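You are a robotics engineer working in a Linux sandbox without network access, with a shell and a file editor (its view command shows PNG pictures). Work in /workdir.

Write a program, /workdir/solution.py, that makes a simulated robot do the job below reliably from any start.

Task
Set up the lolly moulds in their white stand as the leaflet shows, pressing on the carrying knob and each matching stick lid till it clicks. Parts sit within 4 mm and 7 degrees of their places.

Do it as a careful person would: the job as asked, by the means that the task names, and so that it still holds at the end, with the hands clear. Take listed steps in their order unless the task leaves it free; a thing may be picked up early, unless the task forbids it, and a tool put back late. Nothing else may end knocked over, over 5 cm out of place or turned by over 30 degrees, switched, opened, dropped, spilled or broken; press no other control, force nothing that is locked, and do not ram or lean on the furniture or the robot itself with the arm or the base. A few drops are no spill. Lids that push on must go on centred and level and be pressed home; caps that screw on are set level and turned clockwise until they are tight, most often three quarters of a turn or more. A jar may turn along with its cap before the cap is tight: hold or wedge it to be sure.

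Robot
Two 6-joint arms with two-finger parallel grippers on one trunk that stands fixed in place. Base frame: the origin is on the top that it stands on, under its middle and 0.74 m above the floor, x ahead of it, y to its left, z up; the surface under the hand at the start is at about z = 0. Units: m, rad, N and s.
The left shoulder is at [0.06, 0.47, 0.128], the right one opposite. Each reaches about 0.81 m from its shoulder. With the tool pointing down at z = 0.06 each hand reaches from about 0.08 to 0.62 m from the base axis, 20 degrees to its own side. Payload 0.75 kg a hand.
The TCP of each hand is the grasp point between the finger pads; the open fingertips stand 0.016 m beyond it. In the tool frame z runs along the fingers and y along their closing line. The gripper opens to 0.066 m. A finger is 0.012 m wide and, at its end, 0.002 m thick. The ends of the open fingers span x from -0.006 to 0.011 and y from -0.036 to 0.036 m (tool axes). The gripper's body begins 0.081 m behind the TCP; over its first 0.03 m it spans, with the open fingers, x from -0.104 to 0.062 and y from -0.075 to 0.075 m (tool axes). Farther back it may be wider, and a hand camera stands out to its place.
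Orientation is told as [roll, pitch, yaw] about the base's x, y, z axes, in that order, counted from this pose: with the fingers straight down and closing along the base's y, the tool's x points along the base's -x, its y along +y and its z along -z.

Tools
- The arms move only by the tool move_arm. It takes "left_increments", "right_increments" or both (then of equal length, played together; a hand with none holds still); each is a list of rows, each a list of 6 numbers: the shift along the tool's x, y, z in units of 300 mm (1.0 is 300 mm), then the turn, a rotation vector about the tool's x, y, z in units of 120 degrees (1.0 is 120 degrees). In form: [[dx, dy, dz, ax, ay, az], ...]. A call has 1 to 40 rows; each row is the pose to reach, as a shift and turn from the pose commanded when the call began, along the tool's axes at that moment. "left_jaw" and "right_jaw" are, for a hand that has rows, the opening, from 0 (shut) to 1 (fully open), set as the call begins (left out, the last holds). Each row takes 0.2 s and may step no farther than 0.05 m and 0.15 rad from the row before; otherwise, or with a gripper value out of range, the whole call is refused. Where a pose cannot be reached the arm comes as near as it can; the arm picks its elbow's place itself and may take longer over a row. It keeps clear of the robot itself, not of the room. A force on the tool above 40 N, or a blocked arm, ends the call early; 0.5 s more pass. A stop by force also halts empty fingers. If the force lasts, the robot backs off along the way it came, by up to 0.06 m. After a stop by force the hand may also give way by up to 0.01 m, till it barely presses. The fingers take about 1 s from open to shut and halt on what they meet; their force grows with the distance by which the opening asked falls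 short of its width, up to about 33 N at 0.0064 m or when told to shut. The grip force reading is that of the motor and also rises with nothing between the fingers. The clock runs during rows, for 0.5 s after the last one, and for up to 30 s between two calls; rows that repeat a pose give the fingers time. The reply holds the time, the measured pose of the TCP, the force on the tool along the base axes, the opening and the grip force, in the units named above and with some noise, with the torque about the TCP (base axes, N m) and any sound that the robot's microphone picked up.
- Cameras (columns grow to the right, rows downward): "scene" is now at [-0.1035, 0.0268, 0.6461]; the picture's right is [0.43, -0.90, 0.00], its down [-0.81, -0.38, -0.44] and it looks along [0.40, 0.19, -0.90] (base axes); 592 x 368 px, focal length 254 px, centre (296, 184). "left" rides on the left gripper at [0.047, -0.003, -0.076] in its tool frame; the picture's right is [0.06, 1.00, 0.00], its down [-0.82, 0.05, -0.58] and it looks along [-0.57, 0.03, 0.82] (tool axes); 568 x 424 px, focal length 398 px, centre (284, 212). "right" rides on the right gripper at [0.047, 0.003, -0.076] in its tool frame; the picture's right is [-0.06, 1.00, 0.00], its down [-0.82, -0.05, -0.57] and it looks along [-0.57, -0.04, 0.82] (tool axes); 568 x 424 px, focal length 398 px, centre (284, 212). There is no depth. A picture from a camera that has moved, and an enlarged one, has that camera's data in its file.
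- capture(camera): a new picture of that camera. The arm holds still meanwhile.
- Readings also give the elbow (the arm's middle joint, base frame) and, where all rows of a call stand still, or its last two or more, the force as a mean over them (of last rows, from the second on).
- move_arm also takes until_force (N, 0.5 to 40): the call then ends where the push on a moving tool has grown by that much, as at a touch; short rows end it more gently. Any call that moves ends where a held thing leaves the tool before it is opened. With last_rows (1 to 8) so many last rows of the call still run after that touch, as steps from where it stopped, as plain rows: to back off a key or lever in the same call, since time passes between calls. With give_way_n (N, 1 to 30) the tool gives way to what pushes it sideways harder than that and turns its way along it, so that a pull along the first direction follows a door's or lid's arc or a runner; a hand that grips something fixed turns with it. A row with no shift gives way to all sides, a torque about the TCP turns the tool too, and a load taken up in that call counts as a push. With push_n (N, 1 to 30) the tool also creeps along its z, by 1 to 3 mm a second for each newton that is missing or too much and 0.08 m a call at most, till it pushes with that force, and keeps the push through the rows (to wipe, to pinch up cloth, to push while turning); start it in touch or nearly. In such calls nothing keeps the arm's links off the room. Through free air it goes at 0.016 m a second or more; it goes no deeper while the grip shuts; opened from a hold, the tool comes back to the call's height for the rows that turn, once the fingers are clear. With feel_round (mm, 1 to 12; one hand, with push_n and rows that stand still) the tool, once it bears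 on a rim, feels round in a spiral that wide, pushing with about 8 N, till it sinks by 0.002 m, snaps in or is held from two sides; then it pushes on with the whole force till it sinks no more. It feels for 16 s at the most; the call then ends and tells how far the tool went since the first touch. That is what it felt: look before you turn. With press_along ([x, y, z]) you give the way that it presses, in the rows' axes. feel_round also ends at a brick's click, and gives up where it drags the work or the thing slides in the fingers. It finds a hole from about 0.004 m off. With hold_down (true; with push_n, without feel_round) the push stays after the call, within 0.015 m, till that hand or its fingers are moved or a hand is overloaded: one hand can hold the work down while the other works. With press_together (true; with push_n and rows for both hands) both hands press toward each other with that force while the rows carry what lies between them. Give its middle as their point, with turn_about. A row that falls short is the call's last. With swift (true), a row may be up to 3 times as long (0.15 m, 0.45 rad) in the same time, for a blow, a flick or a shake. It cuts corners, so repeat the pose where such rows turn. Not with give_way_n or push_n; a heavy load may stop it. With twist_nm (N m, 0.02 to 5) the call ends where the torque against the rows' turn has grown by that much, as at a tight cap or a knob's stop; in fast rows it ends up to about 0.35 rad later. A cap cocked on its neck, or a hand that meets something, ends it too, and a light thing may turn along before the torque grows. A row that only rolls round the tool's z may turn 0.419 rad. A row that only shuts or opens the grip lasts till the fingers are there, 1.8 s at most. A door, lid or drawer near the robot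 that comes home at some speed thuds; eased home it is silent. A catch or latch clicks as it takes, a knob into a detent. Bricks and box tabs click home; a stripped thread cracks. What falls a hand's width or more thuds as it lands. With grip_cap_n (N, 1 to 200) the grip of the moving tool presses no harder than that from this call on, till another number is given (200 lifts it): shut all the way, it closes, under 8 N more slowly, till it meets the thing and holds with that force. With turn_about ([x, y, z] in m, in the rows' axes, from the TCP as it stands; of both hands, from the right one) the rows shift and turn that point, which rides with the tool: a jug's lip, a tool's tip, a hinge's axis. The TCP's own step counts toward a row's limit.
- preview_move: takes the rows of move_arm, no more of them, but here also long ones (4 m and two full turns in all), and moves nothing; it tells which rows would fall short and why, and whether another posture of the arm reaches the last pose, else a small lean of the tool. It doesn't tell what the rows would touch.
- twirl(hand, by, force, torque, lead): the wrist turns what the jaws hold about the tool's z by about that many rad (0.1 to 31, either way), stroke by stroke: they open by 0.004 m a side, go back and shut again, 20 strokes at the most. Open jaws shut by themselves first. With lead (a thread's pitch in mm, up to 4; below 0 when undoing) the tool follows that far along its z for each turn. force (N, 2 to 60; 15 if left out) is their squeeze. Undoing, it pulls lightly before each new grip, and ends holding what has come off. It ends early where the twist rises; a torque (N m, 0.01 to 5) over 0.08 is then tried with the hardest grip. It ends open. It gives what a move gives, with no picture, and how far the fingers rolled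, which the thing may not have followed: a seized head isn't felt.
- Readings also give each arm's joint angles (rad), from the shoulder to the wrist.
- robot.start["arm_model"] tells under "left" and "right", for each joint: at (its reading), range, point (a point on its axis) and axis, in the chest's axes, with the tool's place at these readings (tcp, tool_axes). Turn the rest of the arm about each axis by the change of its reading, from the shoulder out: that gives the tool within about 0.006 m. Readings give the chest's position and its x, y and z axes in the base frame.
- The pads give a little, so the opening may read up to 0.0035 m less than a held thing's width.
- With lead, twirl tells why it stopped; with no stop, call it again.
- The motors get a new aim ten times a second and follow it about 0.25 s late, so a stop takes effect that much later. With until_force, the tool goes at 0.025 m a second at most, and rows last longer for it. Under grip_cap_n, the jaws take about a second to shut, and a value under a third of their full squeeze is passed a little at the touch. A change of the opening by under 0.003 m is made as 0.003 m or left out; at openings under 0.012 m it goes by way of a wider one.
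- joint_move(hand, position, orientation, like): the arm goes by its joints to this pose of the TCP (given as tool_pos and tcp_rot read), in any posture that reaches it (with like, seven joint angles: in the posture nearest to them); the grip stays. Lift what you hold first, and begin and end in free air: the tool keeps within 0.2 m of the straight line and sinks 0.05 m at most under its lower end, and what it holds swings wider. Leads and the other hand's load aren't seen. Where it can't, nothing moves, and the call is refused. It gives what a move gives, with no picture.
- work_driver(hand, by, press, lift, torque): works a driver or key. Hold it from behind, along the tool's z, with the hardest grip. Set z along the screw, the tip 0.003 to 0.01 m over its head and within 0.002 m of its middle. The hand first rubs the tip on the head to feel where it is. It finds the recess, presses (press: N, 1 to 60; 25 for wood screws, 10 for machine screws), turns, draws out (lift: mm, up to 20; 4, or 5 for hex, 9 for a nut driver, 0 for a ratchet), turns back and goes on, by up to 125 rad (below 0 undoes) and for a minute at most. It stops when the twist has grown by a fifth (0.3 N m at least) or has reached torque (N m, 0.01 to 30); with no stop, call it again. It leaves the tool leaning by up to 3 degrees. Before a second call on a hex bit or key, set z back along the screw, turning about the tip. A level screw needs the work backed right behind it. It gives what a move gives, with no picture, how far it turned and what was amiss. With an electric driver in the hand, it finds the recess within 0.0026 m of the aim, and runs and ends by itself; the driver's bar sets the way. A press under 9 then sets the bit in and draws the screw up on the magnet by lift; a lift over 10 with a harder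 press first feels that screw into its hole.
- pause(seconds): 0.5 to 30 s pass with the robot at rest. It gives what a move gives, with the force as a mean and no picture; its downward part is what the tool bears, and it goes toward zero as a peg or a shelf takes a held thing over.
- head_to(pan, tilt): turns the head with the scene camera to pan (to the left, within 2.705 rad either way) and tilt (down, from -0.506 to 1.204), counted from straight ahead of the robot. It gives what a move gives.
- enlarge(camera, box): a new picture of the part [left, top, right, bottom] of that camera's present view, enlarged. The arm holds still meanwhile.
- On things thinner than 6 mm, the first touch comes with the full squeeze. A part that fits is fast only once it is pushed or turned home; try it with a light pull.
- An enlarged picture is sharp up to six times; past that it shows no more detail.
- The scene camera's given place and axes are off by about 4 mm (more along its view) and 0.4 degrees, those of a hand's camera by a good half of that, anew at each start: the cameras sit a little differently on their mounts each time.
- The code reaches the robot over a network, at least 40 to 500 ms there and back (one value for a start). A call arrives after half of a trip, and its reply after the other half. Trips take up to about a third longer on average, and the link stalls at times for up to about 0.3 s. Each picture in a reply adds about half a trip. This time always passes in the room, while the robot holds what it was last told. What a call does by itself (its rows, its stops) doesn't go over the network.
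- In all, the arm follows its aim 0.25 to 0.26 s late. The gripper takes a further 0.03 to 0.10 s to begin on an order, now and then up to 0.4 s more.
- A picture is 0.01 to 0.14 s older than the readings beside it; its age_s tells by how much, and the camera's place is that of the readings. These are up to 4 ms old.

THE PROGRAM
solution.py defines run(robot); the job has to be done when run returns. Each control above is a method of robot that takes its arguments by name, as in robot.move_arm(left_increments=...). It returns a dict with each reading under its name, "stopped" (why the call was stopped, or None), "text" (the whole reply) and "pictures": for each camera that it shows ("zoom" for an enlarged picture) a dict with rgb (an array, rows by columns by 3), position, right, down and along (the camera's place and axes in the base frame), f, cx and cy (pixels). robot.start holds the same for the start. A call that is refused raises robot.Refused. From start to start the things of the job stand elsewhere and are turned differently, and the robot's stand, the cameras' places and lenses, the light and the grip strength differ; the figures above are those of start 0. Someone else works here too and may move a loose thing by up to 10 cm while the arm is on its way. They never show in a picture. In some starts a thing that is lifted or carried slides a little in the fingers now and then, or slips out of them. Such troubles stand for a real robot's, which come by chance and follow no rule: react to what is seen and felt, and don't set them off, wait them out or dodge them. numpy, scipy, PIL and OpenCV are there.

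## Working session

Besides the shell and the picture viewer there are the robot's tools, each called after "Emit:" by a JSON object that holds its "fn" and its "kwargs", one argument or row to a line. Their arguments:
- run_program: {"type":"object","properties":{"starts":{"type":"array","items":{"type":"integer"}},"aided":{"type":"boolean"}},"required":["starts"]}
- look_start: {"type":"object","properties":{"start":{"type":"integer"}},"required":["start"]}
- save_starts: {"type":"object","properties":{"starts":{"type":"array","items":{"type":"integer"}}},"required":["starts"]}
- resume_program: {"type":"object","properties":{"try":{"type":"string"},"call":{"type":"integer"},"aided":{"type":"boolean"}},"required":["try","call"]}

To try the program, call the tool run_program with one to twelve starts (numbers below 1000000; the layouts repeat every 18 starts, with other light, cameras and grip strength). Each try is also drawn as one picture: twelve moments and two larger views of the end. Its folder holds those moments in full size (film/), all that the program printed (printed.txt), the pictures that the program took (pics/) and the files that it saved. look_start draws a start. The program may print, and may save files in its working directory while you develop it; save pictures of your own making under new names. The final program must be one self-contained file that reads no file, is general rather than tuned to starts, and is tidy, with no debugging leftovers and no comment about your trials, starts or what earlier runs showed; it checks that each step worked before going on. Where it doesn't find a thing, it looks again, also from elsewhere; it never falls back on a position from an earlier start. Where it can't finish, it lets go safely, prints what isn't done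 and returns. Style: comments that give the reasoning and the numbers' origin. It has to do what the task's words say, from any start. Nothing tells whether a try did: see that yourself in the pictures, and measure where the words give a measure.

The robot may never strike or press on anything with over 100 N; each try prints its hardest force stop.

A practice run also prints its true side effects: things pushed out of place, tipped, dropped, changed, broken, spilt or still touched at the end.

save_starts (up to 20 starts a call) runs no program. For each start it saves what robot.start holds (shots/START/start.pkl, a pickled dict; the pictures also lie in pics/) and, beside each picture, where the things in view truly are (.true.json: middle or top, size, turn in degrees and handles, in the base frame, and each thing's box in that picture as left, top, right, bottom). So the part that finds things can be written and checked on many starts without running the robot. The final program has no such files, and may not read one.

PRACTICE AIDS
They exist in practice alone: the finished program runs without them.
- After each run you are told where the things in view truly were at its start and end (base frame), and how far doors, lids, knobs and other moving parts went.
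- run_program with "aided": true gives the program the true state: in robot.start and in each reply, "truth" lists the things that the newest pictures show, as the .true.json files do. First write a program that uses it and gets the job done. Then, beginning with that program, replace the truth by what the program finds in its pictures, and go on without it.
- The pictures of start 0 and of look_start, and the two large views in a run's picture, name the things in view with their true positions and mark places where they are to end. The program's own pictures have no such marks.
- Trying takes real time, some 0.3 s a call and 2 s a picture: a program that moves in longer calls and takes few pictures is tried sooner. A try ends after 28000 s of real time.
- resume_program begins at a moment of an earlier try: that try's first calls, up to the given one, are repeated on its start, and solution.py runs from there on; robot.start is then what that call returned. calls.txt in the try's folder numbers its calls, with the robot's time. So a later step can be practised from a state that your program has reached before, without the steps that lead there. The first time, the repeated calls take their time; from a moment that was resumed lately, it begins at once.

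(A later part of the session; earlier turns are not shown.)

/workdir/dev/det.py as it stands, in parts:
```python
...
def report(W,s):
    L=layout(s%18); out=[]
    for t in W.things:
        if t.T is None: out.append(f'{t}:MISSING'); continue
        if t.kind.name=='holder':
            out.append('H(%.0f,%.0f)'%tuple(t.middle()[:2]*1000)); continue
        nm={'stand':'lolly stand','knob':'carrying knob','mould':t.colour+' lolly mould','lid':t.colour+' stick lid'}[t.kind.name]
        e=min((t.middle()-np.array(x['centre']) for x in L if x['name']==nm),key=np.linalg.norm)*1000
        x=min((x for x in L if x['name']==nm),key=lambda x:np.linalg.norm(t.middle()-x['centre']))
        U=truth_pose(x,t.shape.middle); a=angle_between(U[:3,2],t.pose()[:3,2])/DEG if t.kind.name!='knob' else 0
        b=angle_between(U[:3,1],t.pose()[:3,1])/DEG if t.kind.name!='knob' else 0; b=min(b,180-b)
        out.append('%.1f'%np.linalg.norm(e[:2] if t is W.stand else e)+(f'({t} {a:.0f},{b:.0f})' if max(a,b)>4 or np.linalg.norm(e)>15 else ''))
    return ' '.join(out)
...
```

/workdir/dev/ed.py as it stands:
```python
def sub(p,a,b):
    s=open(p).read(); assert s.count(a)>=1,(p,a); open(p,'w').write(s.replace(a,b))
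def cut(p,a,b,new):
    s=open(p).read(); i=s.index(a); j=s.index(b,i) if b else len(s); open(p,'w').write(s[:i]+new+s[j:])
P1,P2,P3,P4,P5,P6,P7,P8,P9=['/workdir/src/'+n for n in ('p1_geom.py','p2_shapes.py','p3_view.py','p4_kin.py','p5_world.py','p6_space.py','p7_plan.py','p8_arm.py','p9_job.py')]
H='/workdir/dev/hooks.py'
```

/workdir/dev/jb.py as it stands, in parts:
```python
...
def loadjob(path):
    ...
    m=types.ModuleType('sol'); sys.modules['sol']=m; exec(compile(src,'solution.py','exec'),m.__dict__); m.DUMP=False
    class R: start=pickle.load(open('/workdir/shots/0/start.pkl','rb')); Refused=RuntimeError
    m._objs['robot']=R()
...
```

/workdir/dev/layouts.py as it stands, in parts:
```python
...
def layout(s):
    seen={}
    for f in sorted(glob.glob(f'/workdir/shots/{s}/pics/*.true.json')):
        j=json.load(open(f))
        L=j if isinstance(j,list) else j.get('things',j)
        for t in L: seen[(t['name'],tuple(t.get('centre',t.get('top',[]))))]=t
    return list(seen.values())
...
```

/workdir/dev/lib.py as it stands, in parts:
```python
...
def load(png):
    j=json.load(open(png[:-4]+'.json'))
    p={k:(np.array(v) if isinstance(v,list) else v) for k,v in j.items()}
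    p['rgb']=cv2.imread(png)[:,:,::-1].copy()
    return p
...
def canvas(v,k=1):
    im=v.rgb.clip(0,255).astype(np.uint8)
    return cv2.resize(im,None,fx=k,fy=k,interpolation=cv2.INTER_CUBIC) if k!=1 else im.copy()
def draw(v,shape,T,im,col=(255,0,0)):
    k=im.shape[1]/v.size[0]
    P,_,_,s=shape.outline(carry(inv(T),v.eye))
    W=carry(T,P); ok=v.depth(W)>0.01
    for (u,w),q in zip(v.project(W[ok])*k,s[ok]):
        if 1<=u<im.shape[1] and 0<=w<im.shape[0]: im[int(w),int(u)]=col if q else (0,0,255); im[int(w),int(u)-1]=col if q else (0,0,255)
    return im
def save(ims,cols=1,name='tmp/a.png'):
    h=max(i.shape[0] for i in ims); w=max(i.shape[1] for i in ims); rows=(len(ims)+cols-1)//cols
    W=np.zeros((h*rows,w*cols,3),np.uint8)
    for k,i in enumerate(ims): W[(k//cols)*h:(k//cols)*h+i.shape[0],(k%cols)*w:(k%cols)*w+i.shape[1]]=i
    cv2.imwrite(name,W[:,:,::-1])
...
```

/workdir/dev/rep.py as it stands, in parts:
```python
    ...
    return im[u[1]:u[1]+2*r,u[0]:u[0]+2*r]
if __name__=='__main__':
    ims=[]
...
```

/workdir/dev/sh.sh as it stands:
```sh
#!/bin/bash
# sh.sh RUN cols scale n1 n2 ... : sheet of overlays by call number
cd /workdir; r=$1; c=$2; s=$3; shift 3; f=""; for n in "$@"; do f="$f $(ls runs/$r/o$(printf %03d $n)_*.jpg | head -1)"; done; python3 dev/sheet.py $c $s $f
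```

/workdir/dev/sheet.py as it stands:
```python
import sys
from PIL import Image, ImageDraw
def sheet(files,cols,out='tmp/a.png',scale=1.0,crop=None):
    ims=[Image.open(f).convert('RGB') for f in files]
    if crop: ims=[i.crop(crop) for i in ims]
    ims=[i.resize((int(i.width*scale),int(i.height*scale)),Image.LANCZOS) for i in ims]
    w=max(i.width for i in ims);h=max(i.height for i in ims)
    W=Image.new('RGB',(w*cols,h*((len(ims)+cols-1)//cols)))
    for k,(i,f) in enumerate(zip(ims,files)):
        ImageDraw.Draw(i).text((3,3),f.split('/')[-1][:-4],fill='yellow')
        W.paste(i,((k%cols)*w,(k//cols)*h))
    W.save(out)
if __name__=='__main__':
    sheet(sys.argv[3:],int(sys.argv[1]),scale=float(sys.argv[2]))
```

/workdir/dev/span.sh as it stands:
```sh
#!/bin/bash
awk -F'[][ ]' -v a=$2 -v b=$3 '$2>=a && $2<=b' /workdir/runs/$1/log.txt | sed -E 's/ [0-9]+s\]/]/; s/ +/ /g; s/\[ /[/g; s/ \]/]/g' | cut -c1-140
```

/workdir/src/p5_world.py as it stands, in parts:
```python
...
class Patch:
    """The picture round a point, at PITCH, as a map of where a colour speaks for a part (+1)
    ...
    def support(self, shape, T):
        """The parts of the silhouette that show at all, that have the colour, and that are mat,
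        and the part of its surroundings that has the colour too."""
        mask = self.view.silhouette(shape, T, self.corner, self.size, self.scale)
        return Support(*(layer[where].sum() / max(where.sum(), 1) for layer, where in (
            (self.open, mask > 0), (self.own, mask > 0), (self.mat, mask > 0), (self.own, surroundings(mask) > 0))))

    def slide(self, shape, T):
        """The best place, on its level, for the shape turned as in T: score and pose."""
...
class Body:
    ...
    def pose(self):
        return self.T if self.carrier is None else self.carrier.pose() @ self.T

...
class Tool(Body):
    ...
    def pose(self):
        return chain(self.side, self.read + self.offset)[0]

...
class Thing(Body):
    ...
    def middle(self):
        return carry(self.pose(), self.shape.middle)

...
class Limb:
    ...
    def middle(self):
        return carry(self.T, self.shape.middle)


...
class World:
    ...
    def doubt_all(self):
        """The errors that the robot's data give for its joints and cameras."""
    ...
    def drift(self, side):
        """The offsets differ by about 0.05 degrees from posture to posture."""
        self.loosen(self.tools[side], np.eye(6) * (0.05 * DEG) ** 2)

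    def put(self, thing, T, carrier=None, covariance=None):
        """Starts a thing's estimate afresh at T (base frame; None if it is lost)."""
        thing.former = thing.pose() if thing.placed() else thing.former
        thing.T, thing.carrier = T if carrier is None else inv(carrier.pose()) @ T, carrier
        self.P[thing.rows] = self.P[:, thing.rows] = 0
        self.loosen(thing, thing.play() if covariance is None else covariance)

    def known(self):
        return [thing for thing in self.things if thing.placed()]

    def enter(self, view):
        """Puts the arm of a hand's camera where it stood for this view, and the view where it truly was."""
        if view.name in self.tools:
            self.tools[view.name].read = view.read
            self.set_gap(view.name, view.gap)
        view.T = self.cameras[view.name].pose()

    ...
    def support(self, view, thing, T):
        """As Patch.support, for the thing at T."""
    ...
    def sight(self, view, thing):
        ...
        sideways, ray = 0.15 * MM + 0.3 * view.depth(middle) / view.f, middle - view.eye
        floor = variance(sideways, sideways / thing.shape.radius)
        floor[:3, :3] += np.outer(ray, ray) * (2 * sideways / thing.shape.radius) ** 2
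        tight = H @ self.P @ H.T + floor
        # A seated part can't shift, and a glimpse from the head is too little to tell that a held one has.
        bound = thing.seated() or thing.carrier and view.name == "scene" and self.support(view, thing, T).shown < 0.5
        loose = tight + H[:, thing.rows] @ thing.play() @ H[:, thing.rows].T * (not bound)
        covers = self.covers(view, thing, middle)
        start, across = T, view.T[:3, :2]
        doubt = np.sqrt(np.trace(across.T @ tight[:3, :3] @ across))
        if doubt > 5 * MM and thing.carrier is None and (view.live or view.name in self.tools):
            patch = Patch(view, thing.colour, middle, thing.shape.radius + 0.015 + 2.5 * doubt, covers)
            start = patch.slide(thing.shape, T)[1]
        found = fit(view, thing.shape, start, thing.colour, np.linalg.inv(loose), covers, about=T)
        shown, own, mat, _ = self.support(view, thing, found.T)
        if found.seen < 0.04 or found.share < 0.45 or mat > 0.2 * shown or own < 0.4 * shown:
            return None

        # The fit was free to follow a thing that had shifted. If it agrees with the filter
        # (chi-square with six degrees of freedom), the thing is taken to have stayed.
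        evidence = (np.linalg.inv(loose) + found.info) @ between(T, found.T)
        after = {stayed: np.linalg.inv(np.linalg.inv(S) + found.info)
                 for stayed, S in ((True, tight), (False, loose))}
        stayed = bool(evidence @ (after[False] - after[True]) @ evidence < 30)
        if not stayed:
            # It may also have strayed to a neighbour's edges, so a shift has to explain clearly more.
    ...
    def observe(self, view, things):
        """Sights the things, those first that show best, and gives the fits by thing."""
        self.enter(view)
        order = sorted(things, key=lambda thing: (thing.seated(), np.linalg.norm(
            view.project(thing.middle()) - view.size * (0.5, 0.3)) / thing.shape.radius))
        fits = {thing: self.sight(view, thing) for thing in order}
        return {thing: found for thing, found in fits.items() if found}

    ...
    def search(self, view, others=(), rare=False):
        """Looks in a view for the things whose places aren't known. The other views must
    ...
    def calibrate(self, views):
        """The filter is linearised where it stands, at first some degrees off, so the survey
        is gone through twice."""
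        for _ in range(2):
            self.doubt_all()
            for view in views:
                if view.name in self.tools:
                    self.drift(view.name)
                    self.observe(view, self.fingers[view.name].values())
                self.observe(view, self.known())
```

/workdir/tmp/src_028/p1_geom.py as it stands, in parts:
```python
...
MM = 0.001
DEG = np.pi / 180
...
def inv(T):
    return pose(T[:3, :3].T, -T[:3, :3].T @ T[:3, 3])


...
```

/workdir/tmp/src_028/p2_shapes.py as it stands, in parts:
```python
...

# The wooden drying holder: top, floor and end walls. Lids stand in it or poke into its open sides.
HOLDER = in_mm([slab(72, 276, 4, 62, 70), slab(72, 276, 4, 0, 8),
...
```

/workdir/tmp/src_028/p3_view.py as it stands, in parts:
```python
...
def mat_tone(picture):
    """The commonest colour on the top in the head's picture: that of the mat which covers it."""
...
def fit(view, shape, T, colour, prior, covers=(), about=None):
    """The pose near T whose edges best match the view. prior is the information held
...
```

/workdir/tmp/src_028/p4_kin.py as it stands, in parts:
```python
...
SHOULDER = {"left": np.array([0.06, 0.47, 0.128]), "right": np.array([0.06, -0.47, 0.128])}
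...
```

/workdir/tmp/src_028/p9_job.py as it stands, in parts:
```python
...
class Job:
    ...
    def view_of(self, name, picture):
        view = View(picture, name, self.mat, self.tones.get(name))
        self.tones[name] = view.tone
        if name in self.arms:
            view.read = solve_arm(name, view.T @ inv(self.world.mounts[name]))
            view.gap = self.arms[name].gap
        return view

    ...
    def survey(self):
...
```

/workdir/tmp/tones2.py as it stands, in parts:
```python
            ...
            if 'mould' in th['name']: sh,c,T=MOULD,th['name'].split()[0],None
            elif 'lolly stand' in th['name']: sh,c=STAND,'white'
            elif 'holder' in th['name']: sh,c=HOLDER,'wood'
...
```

```bash
cd /workdir; export OMP_NUM_THREADS=1; cat > dev/surv.py <<'E'
import sys,time; sys.path[:0]=['dev']
from lib import *
_start=pickle.load(open('/workdir/shots/0/start.pkl','rb'))
def truth(n):
    out={}
    for s in [n%18]+[k for k in range(100,159) if k%18==n%18]:
        for f in glob.glob(f'shots/{s}/pics/*.true.json'):
            for t in json.load(open(f))['things']:
                if not any(k[0]==t['name'] and np.linalg.norm(np.array(k[1])-t['centre'])<0.01 for k in out): out[t['name'],tuple(t['centre'])]=t
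    return list(out.values())
def errors(W,n):
    tr=truth(n); e=[]
    for t in W.known():
        c=[np.array(x['centre']) for x in tr if {'stand':'lolly stand','holder':'drying holder','knob':'carrying knob','mould':t.colour+' lolly mould','lid':t.colour+' stick lid'}[t.kind.name]==x['name']]
        if c: e.append(min(((t.middle()-x)[:2] for x in c),key=np.linalg.norm))
    return np.array(e)*1000
def setup(run):
    fs=sorted(glob.glob(f'runs/{run}/pics/*.png')); pics=[load(f) for f in fs[3:13]]; names=[f.split('_')[-1][:-4] for f in fs[3:13]]
    S=pickle.load(open(f'runs/{run}/survey.pkl','rb'))['world']
    job=Job.__new__(Job); W=job.world=World(_start); W.mounts=S['mounts']
    for s in SHOULDER: W.cameras[s].T=W.mounts[s]
    class A: gap=0.066
    job.arms={s:A for s in SHOULDER}; job.mat,job.tones=mat_tone(load(f'runs/{run}/pics/000_scene.png')),{}
    t=pics[:4]; rgb=np.vstack([np.hstack([t[0]['rgb'],t[1]['rgb']]),np.hstack([t[2]['rgb'],t[3]['rgb']])])
    views=[job.view_of('scene',{**t[0],'rgb':rgb})]+[job.view_of(n,p) for n,p in zip(names[4:],pics[4:])]
    W.cameras['scene'].T=views[0].T
    for v in views: v.live=False
    return W,views
def found(run,W,views):
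    f=f'tmp/found_{run}.pkl'
    if not os.path.exists(f): W.search(views[0]); pickle.dump([t.T for t in W.things],open(f,'wb'))
    for t,T in zip(W.things,pickle.load(open(f,'rb'))): W.put(t,T)
if __name__=='__main__':
  for run in sys.argv[1:]:
    n=int(run.split('start')[1]); W,views=setup(run); found(run,W,views); e0=errors(W,n); t=time.time()
    W.calibrate(views); e=errors(W,n)
    cnt=[len(W.observe(v,W.known())) for v in views]
    print(run,len(e),'before',e0.mean(0).round(1),'after',e.mean(0).round(1),'max %.1f'%np.linalg.norm(e,axis=1).max(),cnt,*[(W.tools[s].offset/DEG).round(1) for s in SHOULDER],'%.0fs'%(time.time()-t),flush=True)
E
R=$(ls runs | grep -v -e 026_start20 -e 026_start35 -e 026_start37 -e 026_start39 -e 023_start30 -e 023_start31); echo $R | wc -w; (python3 dev/surv.py $(echo "$R" | awk 'NR%2') > tmp/sa.txt 2>&1 &  python3 dev/surv.py $(echo "$R" | awk 'NR%2==0') > tmp/sb.txt 2>&1; wait); sort tmp/sa.txt tmp/sb.txt | sed 's/  */ /g'
```

```text
35
 ~~~~~^^^^^
 ~~~~^^^^^^^^^^^^^^^^^^^^^^^^^^^^^^^
 S=pickle.load(open(f'runs/{run}/survey.pkl','rb'))['world']
 n=int(run.split('start')[1]); W,views=setup(run); found(run,W,views); e0=errors(W,n); t=time.time()
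 File "/workdir/dev/surv.py", line 19, in setup
 File "/workdir/dev/surv.py", line 35, in <module>
023_start19 15 before [6. 7.3] after [-2.5 -0. ] max 4.2 [15, 2, 2, 5, 5, 3, 6] [-0.8 -0.7 0.4 -0.7 -0.2 2.7] [-0.5 -0.2 0.5 2.1 1. -0.8] 3s
023_start21 15 before [-2.6 0.4] after [-5.3 0. ] max 7.7 [15, 4, 2, 3, 5, 3, 7] [-0.5 0.3 -0.8 0.6 1.5 3. ] [ 0. -0.4 0.6 0.5 1.1 3.5] 3s
023_start26 15 before [-3.1 -0.9] after [-4.2 0.9] max 5.8 [15, 3, 3, 6, 6, 2, 6] [ 1.1 0.3 -0.6 -1.8 2.6 -2.5] [ 0.2 -1.7 1.5 3.6 -1.2 2.6] 3s
023_start28 15 before [-0.2 -0.5] after [0.9 4.1] max 9.2 [15, 6, 4, 6, 4, 4, 4] [-0.6 0.3 -0.2 4.2 1.5 -0.9] [ 1.1 0.1 -0.4 0.3 -2.3 1.2] 4s
023_start29 15 before [-0.6 8. ] after [-1.3 0.7] max 5.4 [15, 5, 4, 6, 5, 3, 4] [-1.2 1. -1.2 3.8 0.1 1.4] [-0.1 -0.1 0.3 -1.5 0. -5.5] 3s
023_start32 15 before [-1.7 -4.4] after [-0.2 0.9] max 2.9 [15, 8, 7, 3, 5, 5, 5] [-0.6 0.5 -0.4 3.4 0.6 3.5] [ 1.6 0.1 0.2 -3. -2.6 -1.3] 4s
026_start23 15 before [ 2.6 -8.1] after [ 0.3 -1.7] max 3.8 [15, 5, 3, 3, 5, 3, 4] [ 0.1 0.7 -1.1 0.3 0.9 2.9] [ 0.7 0.3 -1.3 -0.2 1.3 -3.3] 4s
026_start27 14 before [ 6.3 -0.1] after [-2.3 2.2] max 4.3 [14, 2, 2, 7, 4, 2, 8] [-0. -0.2 0.2 0.5 0.7 -0.5] [-0. -0.8 0.9 1.7 -0.8 2. ] 3s
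026_start31 15 before [ 7.8 -0.2] after [-3.1 -0.7] max 4.1 [15, 3, 3, 5, 6, 5, 5] [-1.6 -0.5 0.9 4.1 -0.3 -0.1] [ 1. 0. 0.3 -2.2 0.1 3.3] 3s
026_start34 15 before [ 1.1 -5.5] after [ 0.5 -3.5] max 7.8 [15, 6, 6, 5, 5, 5, 4] [-0.3 -0.2 0.1 -1.8 -1.9 -2.7] [-1.1 -0.6 0.2 2. 2. 1.7] 3s
027_start20 14 before [7.6 2.2] after [ 0.2 -1.7] max 4.7 [15, 6, 5, 5, 3, 1, 4] [-1.7 -0.2 0.1 2.9 -0.6 -2.8] [-1.8 -0. -0.4 3.7 2.3 0.1] 2s
027_start37 15 before [-2.9 -4.9] after [-3.3 -1.4] max 5.6 [15, 2, 2, 5, 5, 3, 5] [-0.7 -1.4 1.3 -0.9 -0.5 2.8] [-0.3 -0.3 0.3 2. 1.1 -0.6] 4s
027_start39 15 before [6. 7.2] after [-2.2 -1.3] max 5.5 [15, 4, 2, 5, 5, 3, 7] [-0.5 0.8 -1. 0.5 1.6 3. ] [-0. -0.1 0.1 0.3 1.2 3.6] 4s
027_start41 15 before [ 3.6 -2. ] after [ 2.2 -1.1] max 6.2 [15, 5, 3, 3, 5, 3, 4] [ 0. 0.9 -1.2 0.6 0.5 3.2] [ 0.2 0.2 -0.9 0.1 1. -3.4] 4s
028_start43 14 before [-11.1 -5.4] after [-6.5 -3.5] max 14.2 [15, 7, 6, 4, 4, 2, 4] [-0.1 0.8 -1.2 -0.6 1.9 -0.4] [-0.7 -0. -0.6 2.4 3.3 3.5] 4s
028_start45 14 before [-0.1 7.3] after [-2.8 1.9] max 5.6 [14, 2, 2, 7, 4, 2, 7] [-0.2 -0.5 0.6 0.6 0.6 -0.7] [-0. -0.7 0.7 1.7 -0.8 1.7] 4s
028_start47 15 before [ 4.6 -7.7] after [ 1. -1.8] max 4.8 [15, 5, 4, 5, 5, 4, 5] [-1.5 0.6 -0.7 4. -0.1 1.2] [ 0.4 -0. 0.1 -2.1 0.4 -5. ] 3s
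028_start49 15 before [-2.8 6.3] after [-1.8 0.1] max 3.5 [15, 2, 3, 6, 6, 5, 5] [-1.4 0.2 -0. 4.1 0.1 0.1] [ 0.9 -0.2 0.6 -2.1 -0.1 3.3] 4s
028_start51 14 before [2.5 8.2] after [ 1.5 -4.7] max 6.3 [15, 9, 4, 2, 4, 4, 4] [ 1.1 -0.5 0.5 -5.1 -1.3 -2.4] [-0.2 0.9 -1.2 -1.1 2.1 2.7] 4s
028_start53 14 before [2.1 4.2] after [-2. 1.6] max 3.5 [15, 5, 2, 4, 5, 5, 3] [-0.8 -0. 0.2 1.7 -0.3 -2.8] [-0.8 -0.1 -0.4 2.3 1.8 1.6] 3s
FileNotFoundError: [Errno 2] No such file or directory: 'runs/025_start0/survey.pkl'
Traceback (most recent call last):
```

```bash
cd /workdir; export OMP_NUM_THREADS=1; rm -rf runs/025_start0; (python3 dev/surv.py 026_start25 026_start30 026_start33 026_start36 027_start35 027_start38 027_start40 > tmp/sa.txt 2>&1 &  python3 dev/surv.py 027_start42 028_start{44,46,48,50,52,54} > tmp/sb.txt 2>&1; wait); sort tmp/sa.txt tmp/sb.txt | sed 's/  */ /g'
cat > tmp/t11.py <<'E'
import sys; sys.path[:0]=['dev']
from surv import *
run=sys.argv[1]; n=int(run.split('start')[1]); W,views=setup(run); found(run,W,views)
print(errors(W,n).round().T)
ims=[]
for it in range(2):
    W.doubt_all()
    for v in views:
        if v.name in W.tools:
            W.drift(v.name); ff=W.observe(v,W.fingers[v.name].values())
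        W.enter(v); im=canvas(v)
        for t in W.known(): draw(v,t.shape,t.pose(),im,(255,0,0))
        f=W.observe(v,W.known())
        for t in f: draw(v,t.shape,t.pose(),im,(0,255,0))
        if it==0 and v.name!='scene': ims.append(im)
        print(it,v.name,[(str(t)[0]+t.kind.name[0],round(x.share,2)) for t,x in f.items()][:9],errors(W,n).mean(0).round(1),(W.tools[v.name].offset/DEG).round(1) if v.name!='scene' else '')
save(ims,3)
E
python3 tmp/t11.py 028_start52 | sed 's/np.float64//g; s/  */ /g'
```

```text
026_start25 14 before [-1.9 1.1] after [-5.3 -2.4] max 9.8 [15, 7, 6, 5, 4, 3, 4] [-0.3 0.8 -1. -0.6 2. -0.5] [-1.1 -0.1 -0.1 2.9 2.9 2.9] 4s
026_start30 15 before [2.3 5. ] after [-2.3 -2.6] max 5.5 [15, 2, 1, 6, 5, 2, 5] [-0.5 0.8 -1.3 0.9 1.1 -1.8] [ 0.9 -0.5 1. -1.4 -0.7 -0.2] 3s
026_start33 14 before [-0.2 2.8] after [ 2.1 -5.5] max 9.4 [15, 9, 4, 2, 4, 4, 3] [ 1.1 0. -0.4 -5.1 -1. -2.3] [-0. 0.6 -0.8 -1.3 2.1 3. ] 4s
026_start36 14 before [8.1 0.6] after [0.1 0.6] max 4.4 [15, 7, 5, 4, 4, 3, 4] [-1.2 0.4 -0.6 2.7 0.2 -0.1] [-0.4 -0.7 0.4 2.4 0. 5. ] 4s
027_start35 14 before [-0.9 -5.5] after [-3.6 1.7] max 4.7 [15, 6, 2, 4, 6, 5, 2] [-0.9 -0.2 0.4 1.6 -0.2 -3.4] [-0.8 -0.1 -0.3 2.5 1.6 1.3] 4s
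027_start38 14 before [0.1 2.7] after [ 2.4 -1.2] max 5.4 [15, 6, 5, 6, 3, 1, 4] [-1.5 0.2 -0.5 2.7 -0.7 -2.4] [-1.2 -0.5 -0.2 2.9 2.8 0.8] 4s
027_start40 14 before [1.6 9.7] after [ 2.5 -0.3] max 4.7 [15, 7, 5, 3, 4, 4, 3] [ 1.4 0.9 -1.4 -2. 1.1 -1. ] [ 1.4 0.3 -0.6 -3.1 -1.4 -0.3] 4s
027_start42 15 before [6.1 2.5] after [-5.6 0.2] max 8.0 [15, 5, 2, 6, 3, 5, 5] [-1.3 -0.1 0.4 3.3 0. -2.7] [-0.8 -0.2 0. 1.8 2.5 0.5] 3s
028_start44 15 before [-1.8 -6.2] after [-2.5 1.5] max 4.7 [15, 3, 3, 6, 6, 2, 6] [ 1.3 0.1 -0.2 -2. 2.4 -2.5] [ 0.1 -1.1 0.9 3.6 -1. 2.5] 3s
028_start46 15 before [-5.3 3.8] after [0.8 4. ] max 9.0 [15, 6, 4, 6, 4, 3, 4] [-0.5 0.4 -0.4 4.1 1.6 -0.6] [ 1.3 -0.2 0.1 0.2 -2.6 1.3] 4s
028_start48 15 before [-2.4 -8.2] after [-3.7 -3.6] max 7.2 [15, 3, 1, 6, 5, 2, 5] [-0.3 0.5 -0.8 0.4 0.8 -1.8] [ 1. -0.3 0.7 -1.3 -0.3 -0.4] 3s
028_start50 14 before [-7.7 -3. ] after [1. 2.] max 3.5 [14, 8, 7, 3, 4, 5, 4] [-0.7 0.8 -1. 3.6 1. 3.6] [ 1.4 0.2 0.3 -2.9 -2.7 -1.2] 4s
028_start52 15 before [-8.2 1.1] after [10.6 12.9] max 26.3 [14, 1, 6, 0, 5, 3, 1] [ 2.8 -3.1 4.5 -3.4 -2.2 2.4] [ 0.3 1.8 -2.6 2.2 1.9 3.7] 4s
028_start54 14 before [-1.9 1. ] after [2.7 1.3] max 7.0 [15, 7, 5, 5, 4, 3, 4] [-1.3 1.1 -1.5 2.9 0.7 -0.1] [-0.8 -0.5 0.3 2.5 -0.2 4.5] 4s
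[[ -9. -9. -11. -7. -6. -8. -7. -8. -6. -8. -9. -9. -9. -10. -8.]
 [ 1. -0. 1. 1. 2. 3. 1. 1. 4. 1. -0. -1. 0. -1. 3.]]
0 scene [('ws', (0.92)), ('wh', (0.94)), ('ym', (0.92)), ('tl', (0.97)), ('yl', (1.0)), ('tm', (0.92)), ('tm', (0.78)), ('tl', (1.0)), ('pl', (0.98))] [-5.6 3.2] 
0 left [('tm', (0.97)), ('ws', (0.93)), ('ym', (0.87)), ('tm', (0.97)), ('pl', (0.99)), ('tl', (0.92))] [-3.1 -1.5] [ 0.8 -1.5 0.7 -2.3 -1.1 -1.5]
0 left [('ws', (0.47)), ('ym', (0.91)), ('yl', (0.98)), ('tl', (0.96)), ('tm', (1.0)), ('tm', (0.73))] [ 4.1 -6.8] [ 0.4 0.2 -0.3 -2. -2.3 -1.4]
0 left [('pm', (0.87)), ('ym', (0.99)), ('wh', (1.0)), ('wk', (0.74)), ('tl', (0.93))] [ 2.5 -7.2] [ 0.4 -0. -0.1 -2.1 -2.3 -1.6]
0 right [('yl', (0.89)), ('wh', (0.81)), ('ws', (0.52)), ('pl', (0.91)), ('tl', (0.95))] [ 2.7 -6.4] [-1.3 -0.8 0.1 1.4 2.2 1.7]
0 right [('wh', (1.0)), ('tl', (0.93)), ('yl', (0.97)), ('yl', (0.98)), ('ws', (0.86))] [ 3.5 -4.2] [-1. 0.1 -0.5 1.4 2. 1.5]
0 right [('wk', (0.98)), ('tl', (0.91)), ('pm', (0.98)), ('ym', (0.95))] [ 1.5 -4.7] [-1.1 -0.4 0.2 1.8 1.9 1.7]
1 scene [('ws', (0.92)), ('wh', (0.94)), ('ym', (0.93)), ('tl', (0.97)), ('yl', (1.0)), ('tm', (0.93)), ('tm', (0.77)), ('tl', (1.0)), ('pl', (0.98))] [ 2.1 -2.8] 
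1 left [('ws', (0.49))] [13.8 -0.5] [-1.6 -1.5 2.5 -2.7 -2.3 -2.6]
1 left [('wh', (0.77)), ('yl', (0.97)), ('tm', (1.0)), ('tm', (0.47))] [ 8.1 15.6] [ 2.5 -2.7 3.7 -3.1 -1.6 2.3]
1 left [] [ 8.1 15.7] [ 2.5 -2.8 3.7 -3.2 -1.6 2.3]
1 right [('wh', (0.83)), ('yl', (0.87)), ('pl', (0.91)), ('ws', (0.62)), ('tl', (0.93))] [ 8.1 12. ] [ 0.7 0.5 -1.1 2. 1.5 4.3]
1 right [('wh', (0.74)), ('yl', (0.98)), ('ws', (0.56))] [ 9.3 13.1] [ 0.6 1.4 -2. 2.2 2. 4.3]
1 right [('wk', (0.45))] [10.6 12.9] [ 0.4 1.6 -2.5 2.1 2. 4. ]
```

View /workdir/tmp/a.png

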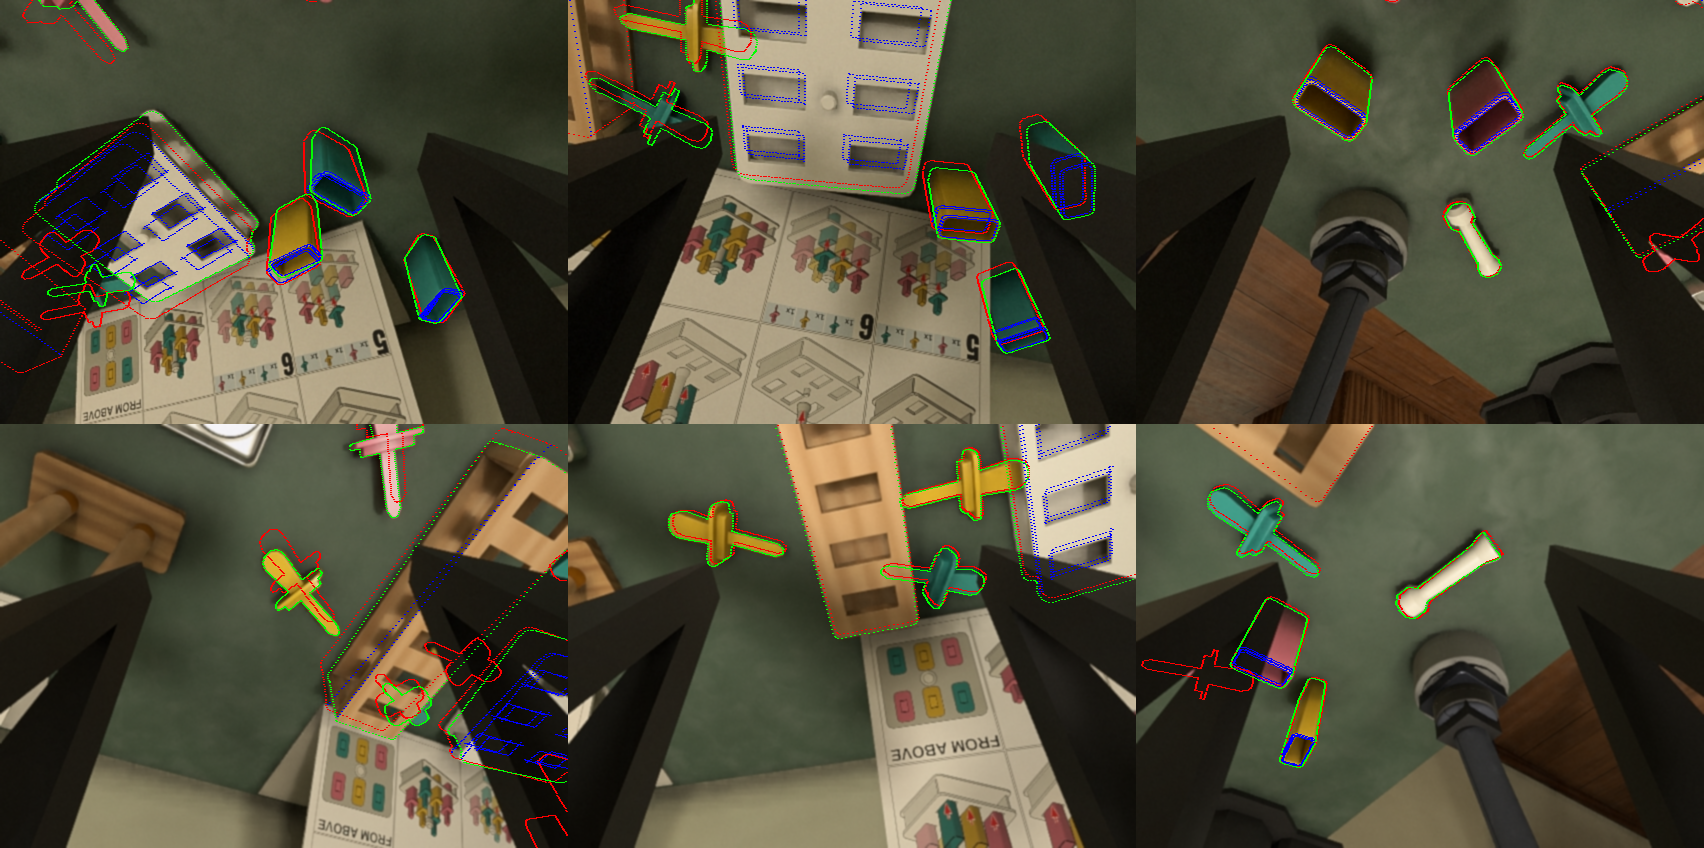

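```bash
cd /workdir; export OMP_NUM_THREADS=1; cat > tmp/t12.py <<'E'
import sys; sys.path[:0]=['dev']
from surv import *
runs=[r for r in sorted(os.listdir('runs')) if os.path.exists(f'tmp/found_{r}.pkl')]
k=int(sys.argv[1]); bad=0; tot=0; es=[]; cs=[]
for i,run in enumerate(runs):
  if i%2!=k: continue
  n=int(run.split('start')[1]); W,views=setup(run); T0={c:b.T.copy() for c,b in W.cameras.items()}
  for trial in range(int(sys.argv[2])):
    rng=np.random.default_rng(100*i+trial)
    for c,b in W.cameras.items(): b.T=T0[c].copy()
    for s in SHOULDER: W.tools[s].offset=rng.normal(size=6)*np.array([.7,.7,.7,1.5,1.5,1.5])*DEG*(trial>0)
    found(run,W,views); W.calibrate(views); e=np.linalg.norm(errors(W,n),axis=1)
    cnt=[sum(f.share>0.7 for f in W.observe(v,W.known()).values()) for v in views]; tot+=1; es.append(e.mean()); cs.append(sum(cnt[1:]))
    if trial==0: ref=cs[-1]
    if e.mean()>11 or cs[-1]<0.8*ref or min(cnt)==0: bad+=1; print(run,trial,'%.1f'%e.mean(),cnt,flush=True)
print('bad',bad,'of',tot,'mean err %.2f'%np.mean(es),'fits %.2f'%np.mean(cs))
E
(python3 tmp/t12.py 0 4 > tmp/sa.txt 2>&1 &  python3 tmp/t12.py 1 4 > tmp/sb.txt 2>&1; wait); cat tmp/sa.txt tmp/sb.txt | sed 's/np.int64//g'
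```

```text
023_start29 1 3.9 [(15), (5), (4), (6), (5), (0), (4)]
bad 1 of 68 mean err 3.60 fits 24.74
027_start42 2 4.1 [(0), (4), (1), (6), (4), (4), (5)]
028_start52 0 17.5 [(14), (0), (3), 0, (4), (2), (1)]
028_start52 1 13.9 [(13), (0), (4), 0, (4), (1), 0]
028_start52 3 13.7 [(14), (0), (0), 0, (4), (5), (4)]
bad 4 of 68 mean err 4.66 fits 25.34
```

```bash
cd /workdir; export OMP_NUM_THREADS=1; python3 - <<'E'
import sys; sys.path[:0]=['dev']
from ed import *
sub(P5,'''        start, across = T, view.T[:3, :2]
        doubt = np.sqrt(np.trace(across.T @ tight[:3, :3] @ across))
        if doubt > 5 * MM and thing.carrier is None and (view.live or view.name in self.tools):
            patch = Patch(view, thing.colour, middle, thing.shape.radius + 0.015 + 2.5 * doubt, covers)
            start = patch.slide(thing.shape, T)[1]
        found = fit(view, thing.shape, start, thing.colour, np.linalg.inv(loose), covers, about=T)
        shown, own, mat, _ = self.support(view, thing, found.T)
        if found.seen < 0.04 or found.share < 0.45 or mat > 0.2 * shown or own < 0.4 * shown:
            return None
''','''        starts, least, across = [T], 0.45, view.T[:3, :2]
        doubt = np.sqrt(np.trace(across.T @ tight[:3, :3] @ across))
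        if doubt > 5 * MM and thing.carrier is None and (view.live or view.name in self.tools):
            patch = Patch(view, thing.colour, middle, thing.shape.radius + 0.015 + 2.5 * doubt, covers)
            starts.append(patch.slide(thing.shape, T)[1])
            least = 0.45 if view.live else 0.75  # in the survey, such a match places the camera for all others
        found = max((fit(view, thing.shape, start, thing.colour, np.linalg.inv(loose), covers, about=T)
                     for start in starts), key=lambda found: found.share * found.seen)
        shown, own, mat, _ = self.support(view, thing, found.T)
        if found.seen < 0.04 or found.share < least or mat > 0.2 * shown or own < 0.4 * shown:
            return None
''')
sub(P5,'''                    self.observe(view, self.fingers[view.name].values())
                self.observe(view, self.known())
''','''                    self.observe(view, self.fingers[view.name].values())
                fits = self.observe(view, self.known())
                self.observe(view, [thing for thing in self.known() if thing not in fits])
''')
E
(python3 tmp/t12.py 0 4 > tmp/sa.txt 2>&1 &  python3 tmp/t12.py 1 4 > tmp/sb.txt 2>&1; wait); cat tmp/sa.txt tmp/sb.txt | sed 's/np.int64//g'
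```

```text
023_start29 1 3.9 [(15), (5), (4), (6), (5), (0), (4)]
bad 1 of 68 mean err 3.61 fits 24.82
bad 0 of 68 mean err 4.17 fits 26.06
```

```bash
cd /workdir; export OMP_NUM_THREADS=1; cat > tmp/t13.py <<'E'
import sys; sys.path[:0]=['dev']
from surv import *
runs=[r for r in sorted(os.listdir('runs')) if os.path.exists(f'tmp/found_{r}.pkl')]
run='023_start29'; i=runs.index(run); n=29; W,views=setup(run)
rng=np.random.default_rng(100*i+1)
for s in SHOULDER: W.tools[s].offset=rng.normal(size=6)*np.array([.7,.7,.7,1.5,1.5,1.5])*DEG; print(W.tools[s].offset/DEG)
found(run,W,views)
for it in range(3):
    W.doubt_all()
    for v in views:
        if v.name in W.tools:
            W.drift(v.name); ff=W.observe(v,W.fingers[v.name].values())
        f=W.observe(v,W.known()); f.update(W.observe(v,[t for t in W.known() if t not in f]))
        if v.name=='right': print(it,v.name,[(str(t)[0]+t.kind.name[0],round(x.share,2)) for t,x in f.items()][:9],errors(W,n).mean(0).round(1),(W.tools[v.name].offset/DEG).round(1) if v.name!='scene' else '')
E
python3 tmp/t13.py | sed 's/np.float64//g; s/  */ /g'
```

```text
[-0.59 0.07 0.64 -1.48 -0.69 -2.46]
[ 0.57 0.82 0.36 -0.01 2.42 0.42]
0 right [('wk', (1.0)), ('wh', (0.66)), ('pl', (0.89)), ('yl', (0.97)), ('yl', (0.74))] [1.5 4.3] [ 1.3 1.6 -1.3 -1.3 1.1 -3.6]
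0 right [('wh', (0.79)), ('pl', (0.53)), ('yl', (0.56))] [-2.9 2.4] [ 1.2 0.7 -0.7 -1. 1.3 -3.6]
0 right [('tl', (0.69)), ('ws', (0.9)), ('tm', (0.93)), ('tl', (1.0))] [-2.7 1.4] [ 0.9 0.7 -0.9 -1.2 1.3 -4.1]
1 right [('wk', (1.0)), ('wh', (0.68)), ('pl', (0.88)), ('yl', (0.97)), ('yl', (0.75))] [-1.7 1.7] [ 1.3 0.9 -1.1 -1.3 1.6 -3.6]
1 right [('wh', (0.8)), ('pl', (0.52))] [-3.8 0.8] [ 1.3 0.4 -0.7 -1.1 1.7 -3.7]
1 right [('tl', (0.97)), ('ws', (0.9)), ('tm', (0.94)), ('tl', (0.97))] [-3. 0.1] [ 0.9 0.4 -0.6 -1.1 1.4 -4.2]
2 right [('wk', (1.0)), ('wh', (0.69)), ('pl', (0.87)), ('yl', (0.97)), ('yl', (0.76))] [-2.5 0.5] [ 1.2 0.4 -0.8 -1.2 1.6 -3.8]
2 right [('wh', (0.79)), ('pl', (0.52))] [-3.9 0.1] [ 1.2 0.2 -0.6 -1.1 1.6 -3.8]
2 right [('tl', (0.97)), ('ws', (0.89)), ('tm', (0.93)), ('tl', (0.97))] [-3.4 -0.4] [ 0.9 0.2 -0.6 -1.1 1.4 -4.2]
```

```bash
cd /workdir; dev/span.sh 028_start48 224 256 | grep -v " mv " | cut -c1-170; dev/sh.sh 028_start48 4 0.7 225 226 235 236 240 241 245 246
```

```text
[224] look scene 4 S yellow mould: unseen
[224] regain yellow mould False [0. 0. 0.] [0. 0. 0.]
[230] DIP True [1.1 2.1 7.8] -> [2.2 1.6 -5.4] n 4 F [-2. 5.6 -0.5]
[236] SINK False [-2.8 -1.5 -6.6] -> [-2.9 -1.7 -6.4] n 3 at [-3. 1.7 39.1] tilt [-1. -5.4] yaw -0.2 F [2.5 -5.5 9.7]
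[239] RIGHT False [9. 21.7 -8.7] -> [8.8 21.7 -8.9] n 2 at [-3.1 2.4 35.1] tilt [0. -0.] yaw 0.1 F [2. -4.8 11.3]
[240] look left 1 yellow mould: unseen
[241] look scene 4 S yellow mould: unseen
[241] regain yellow mould True [46.5 -0.5 -84.7] [0.2 86.2 0.1]
[245] look left 1 yellow mould: unseen
[246] look scene 5 S yellow mould: unseen
[246] regain yellow mould True [-25.4 -5.6 91.2] [-4.8 -69.9 -4.9]
[246] SETBACK the yellow mould doesn't find its opening
[247] jaws l 0 -> 21.6
[249] look left 1 yellow mould: unseen
[250] look scene 5 S yellow mould: unseen
[250] regain yellow mould True [-37.7 6.8 -11.4] [-2.4 -32.1 4.7]
[250] yellow mould puL(z57 w24 a1 c7.1 s12) [324. -12. 125.]
[252] look left 4 S yellow mould: 0.87 MOVED [3.7 2.1 1.8][-1.2 7.7 2.2]
[254] look left 5 S yellow mould: 0.72 [-1.1 -0.3 0.6][0.3 -0. -0.1]
[255] look scene 5 S yellow mould: unseenls: cannot access 'runs/028_start48/o225_*.jpg': No such file or directory
ls: cannot access 'runs/028_start48/o226_*.jpg': No such file or directory
ls: cannot access 'runs/028_start48/o235_*.jpg': No such file or directory
ls: cannot access 'runs/028_start48/o236_*.jpg': No such file or directory
```

```bash
cd /workdir; dev/span.sh 028_start48 124 224 | grep -v " mv " | cut -c1-150 | grep -v "False \[0. 0"; ls runs/028_start48/o{14,15,16,17,18,19,20,21,22}* | tr '\n' ' ' | sed 's/runs.028_start48.//g'; dev/sh.sh 028_start48 4 0.7 199 223 224 240 241 245 246 250
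```

```text
[124] look scene 15 S pink mould: 0.94 [0.2 0.1 0.][0.1 -0.1 0.1]
[124] yellow mould piL(z75 w24 a15 c1.6 out2) [104. 204. 43.]
[127] look left 3 yellow mould: 0.99 [0.3 -0.1 -0.][-0.1 0. -0.2]
[129] look left 3 yellow mould: 1.00 [0.3 -0. -0.][-0.1 0.1 -0.1]
[131] jaws l 0 -> 22.2
[133] look left 3 yellow mould: 0.88 [0.4 -1.1 -0.4][0.8 0.7 -0.1]
[133] yellow mould puL(z75 w24 a16 c4.1 s12) [96. 199. 111.]
[135] look left 1 yellow mould: 0.85 MOVED [-5.2 -0.2 -4.3][0.2 -2.1 -0.1]
[136] look scene 8 S yellow mould: 0.87 [0.2 -0.1 -0.][-0. 0.1 -0.]
[138] look left 2 yellow mould: 0.67 [1.2 -0. -0.8][0.1 1. 0.]
[139] look scene 6 S yellow mould: 0.52 [-0.1 0.3 -0.][-0.4 -0. -0.2]
[142] look left 3 yellow mould: 0.55 [1. 0.1 -1.3][-0.1 0.3 -0.5]
[143] look scene 4 S yellow mould: unseen
[151] DIP True [4. 2.2 6.7] -> [2.3 2.2 -6.4] n 3 F [-4.7 8.4 -1.5]
[156] SINK False [-2.5 -2.5 -4.3] -> [-2.3 -2.7 -4.3] n 3 at [2.7 -2.6 41.3] tilt [1.6 4.3] yaw -0.5 F [-4.9 6.6 3.2]
[158] look left 3 yellow mould: 0.61 [0.9 0.1 -0.9][0.1 0.5 -0.]
[159] look scene 4 S yellow mould: unseen
[161] look left 2 yellow mould: 0.67 [2. 0.1 -0.5][-0. 1.6 0.4]
[162] look scene 6 S yellow mould: 0.63 [0.1 -0.6 -0.2][0.3 -0. -0.]
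[164] look left 2 yellow mould: 0.60 [2.7 0.2 -1.4][0. 1.4 0.5]
[165] look scene 5 S yellow mould: 0.56 [0. -0.2 -0.1][0.1 -0. -0.1]
[168] DIP False [2.8 2.3 3.3] -> [2.8 2.4 0.4] n 2 F [0.4 -1.8 5.3]
[171] SINK False [-1.7 -1.7 -2.6] -> [-3.3 -2. -2.4] n 2 at [-3.4 2. 43.6] tilt [-2.4 -4.5] yaw -0.2 F [-1.8 9. 7.7]
[173] look left 1 yellow mould: 0.59 [6.7 0.2 -3.9][-0.2 5. -0.4]
[174] look scene 4 S yellow mould: unseen
[176] look left 2 yellow mould: 0.63 [-3.6 -0.1 1.8][-0.1 -3.5 -0.3]
[177] look scene 5 S yellow mould: 0.67 [0.2 -0.4 -0.1][0.2 0.1 -0.1]
[179] look left 2 yellow mould: 0.56 [1.3 -0. -1.5][-0.1 0.2 -0.4]
[180] look scene 4 S yellow mould: unseen
[191] DIP False [4.3 3.7 8.3] -> [3.8 3.3 -0.4] n 4 F [-0.7 -1.1 6.8]
[196] SINK False [-1.4 -5.3 -0.4] -> [-2.7 -6.8 -0.8] n 2 at [3. 6.8 44.5] tilt [-0.9 4.6] yaw 0.2 F [-0.8 1.7 9.4]
[198] look left 3 yellow mould: 0.61 [-1.4 0. 0.6][0.1 -0.4 0.1]
[199] look scene 4 S yellow mould: unseen
[199] regain yellow mould True [0.3 -0.1 -1.7] [1.1 -1.2 0.3]
[201] look left 2 yellow mould: 0.61 [-5.5 1.3 4.1][-1. -2.9 0.9]
[202] look scene 6 S yellow mould: 0.62 [-0.3 -0.9 -0.][0.5 -0.1 -0.3]
[204] look left 2 yellow mould: 0.55 [-1.5 -0.3 1.1][-0.1 -0.7 -0.7]
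[205] look scene 4 S yellow mould: unseen
[210] DIP False [4.8 3.6 5.2] -> [3. 3.6 0.1] n 3 F [-3.3 4.9 4.]
[215] SINK False [-1.4 -1.7 0.5] -> [-1.2 -2.3 0.2] n 2 at [1.7 -2.1 45.4] tilt [0.6 4.5] yaw -0.7 F [-4.4 5.3 6.7]
[217] look left 1 yellow mould: 0.61 [5.9 0.2 -3.4][-0.3 3.6 -0.7]
[218] look scene 5 S yellow mould: 0.56 [-0. 0. 0.][-0. -0. -0.]
[220] look left 2 yellow mould: 0.60 [-4.7 0.4 2.7][-0.1 -2.9 0.7]
[221] look scene 6 S yellow mould: 0.63 [-0.1 -0.2 -0.][0.1 -0. -0.1]
[223] look left 2 yellow mould: 0.62 [1.4 0.2 -0.5][0. 0.8 0.5]
[224] look scene 4 S yellow mould: unseen
o142_left.jpg o143_scene.jpg o158_left.jpg o159_scene.jpg o161_left.jpg o162_scene.jpg o164_left.jpg o165_scene.jpg o173_left.jpg o174_scene.jpg o176_left.jpg o177_scene.jpg o179_left.jpg o180_scene.jpg o198_left.jpg o199_scene.jpg o201_left.jpg o202_scene.jpg o204_left.jpg o205_scene.jpg o217_left.jpg o218_scene.jpg o220_left.jpg o221_scene.jpg o223_left.jpg o224_scene.jpg 
```

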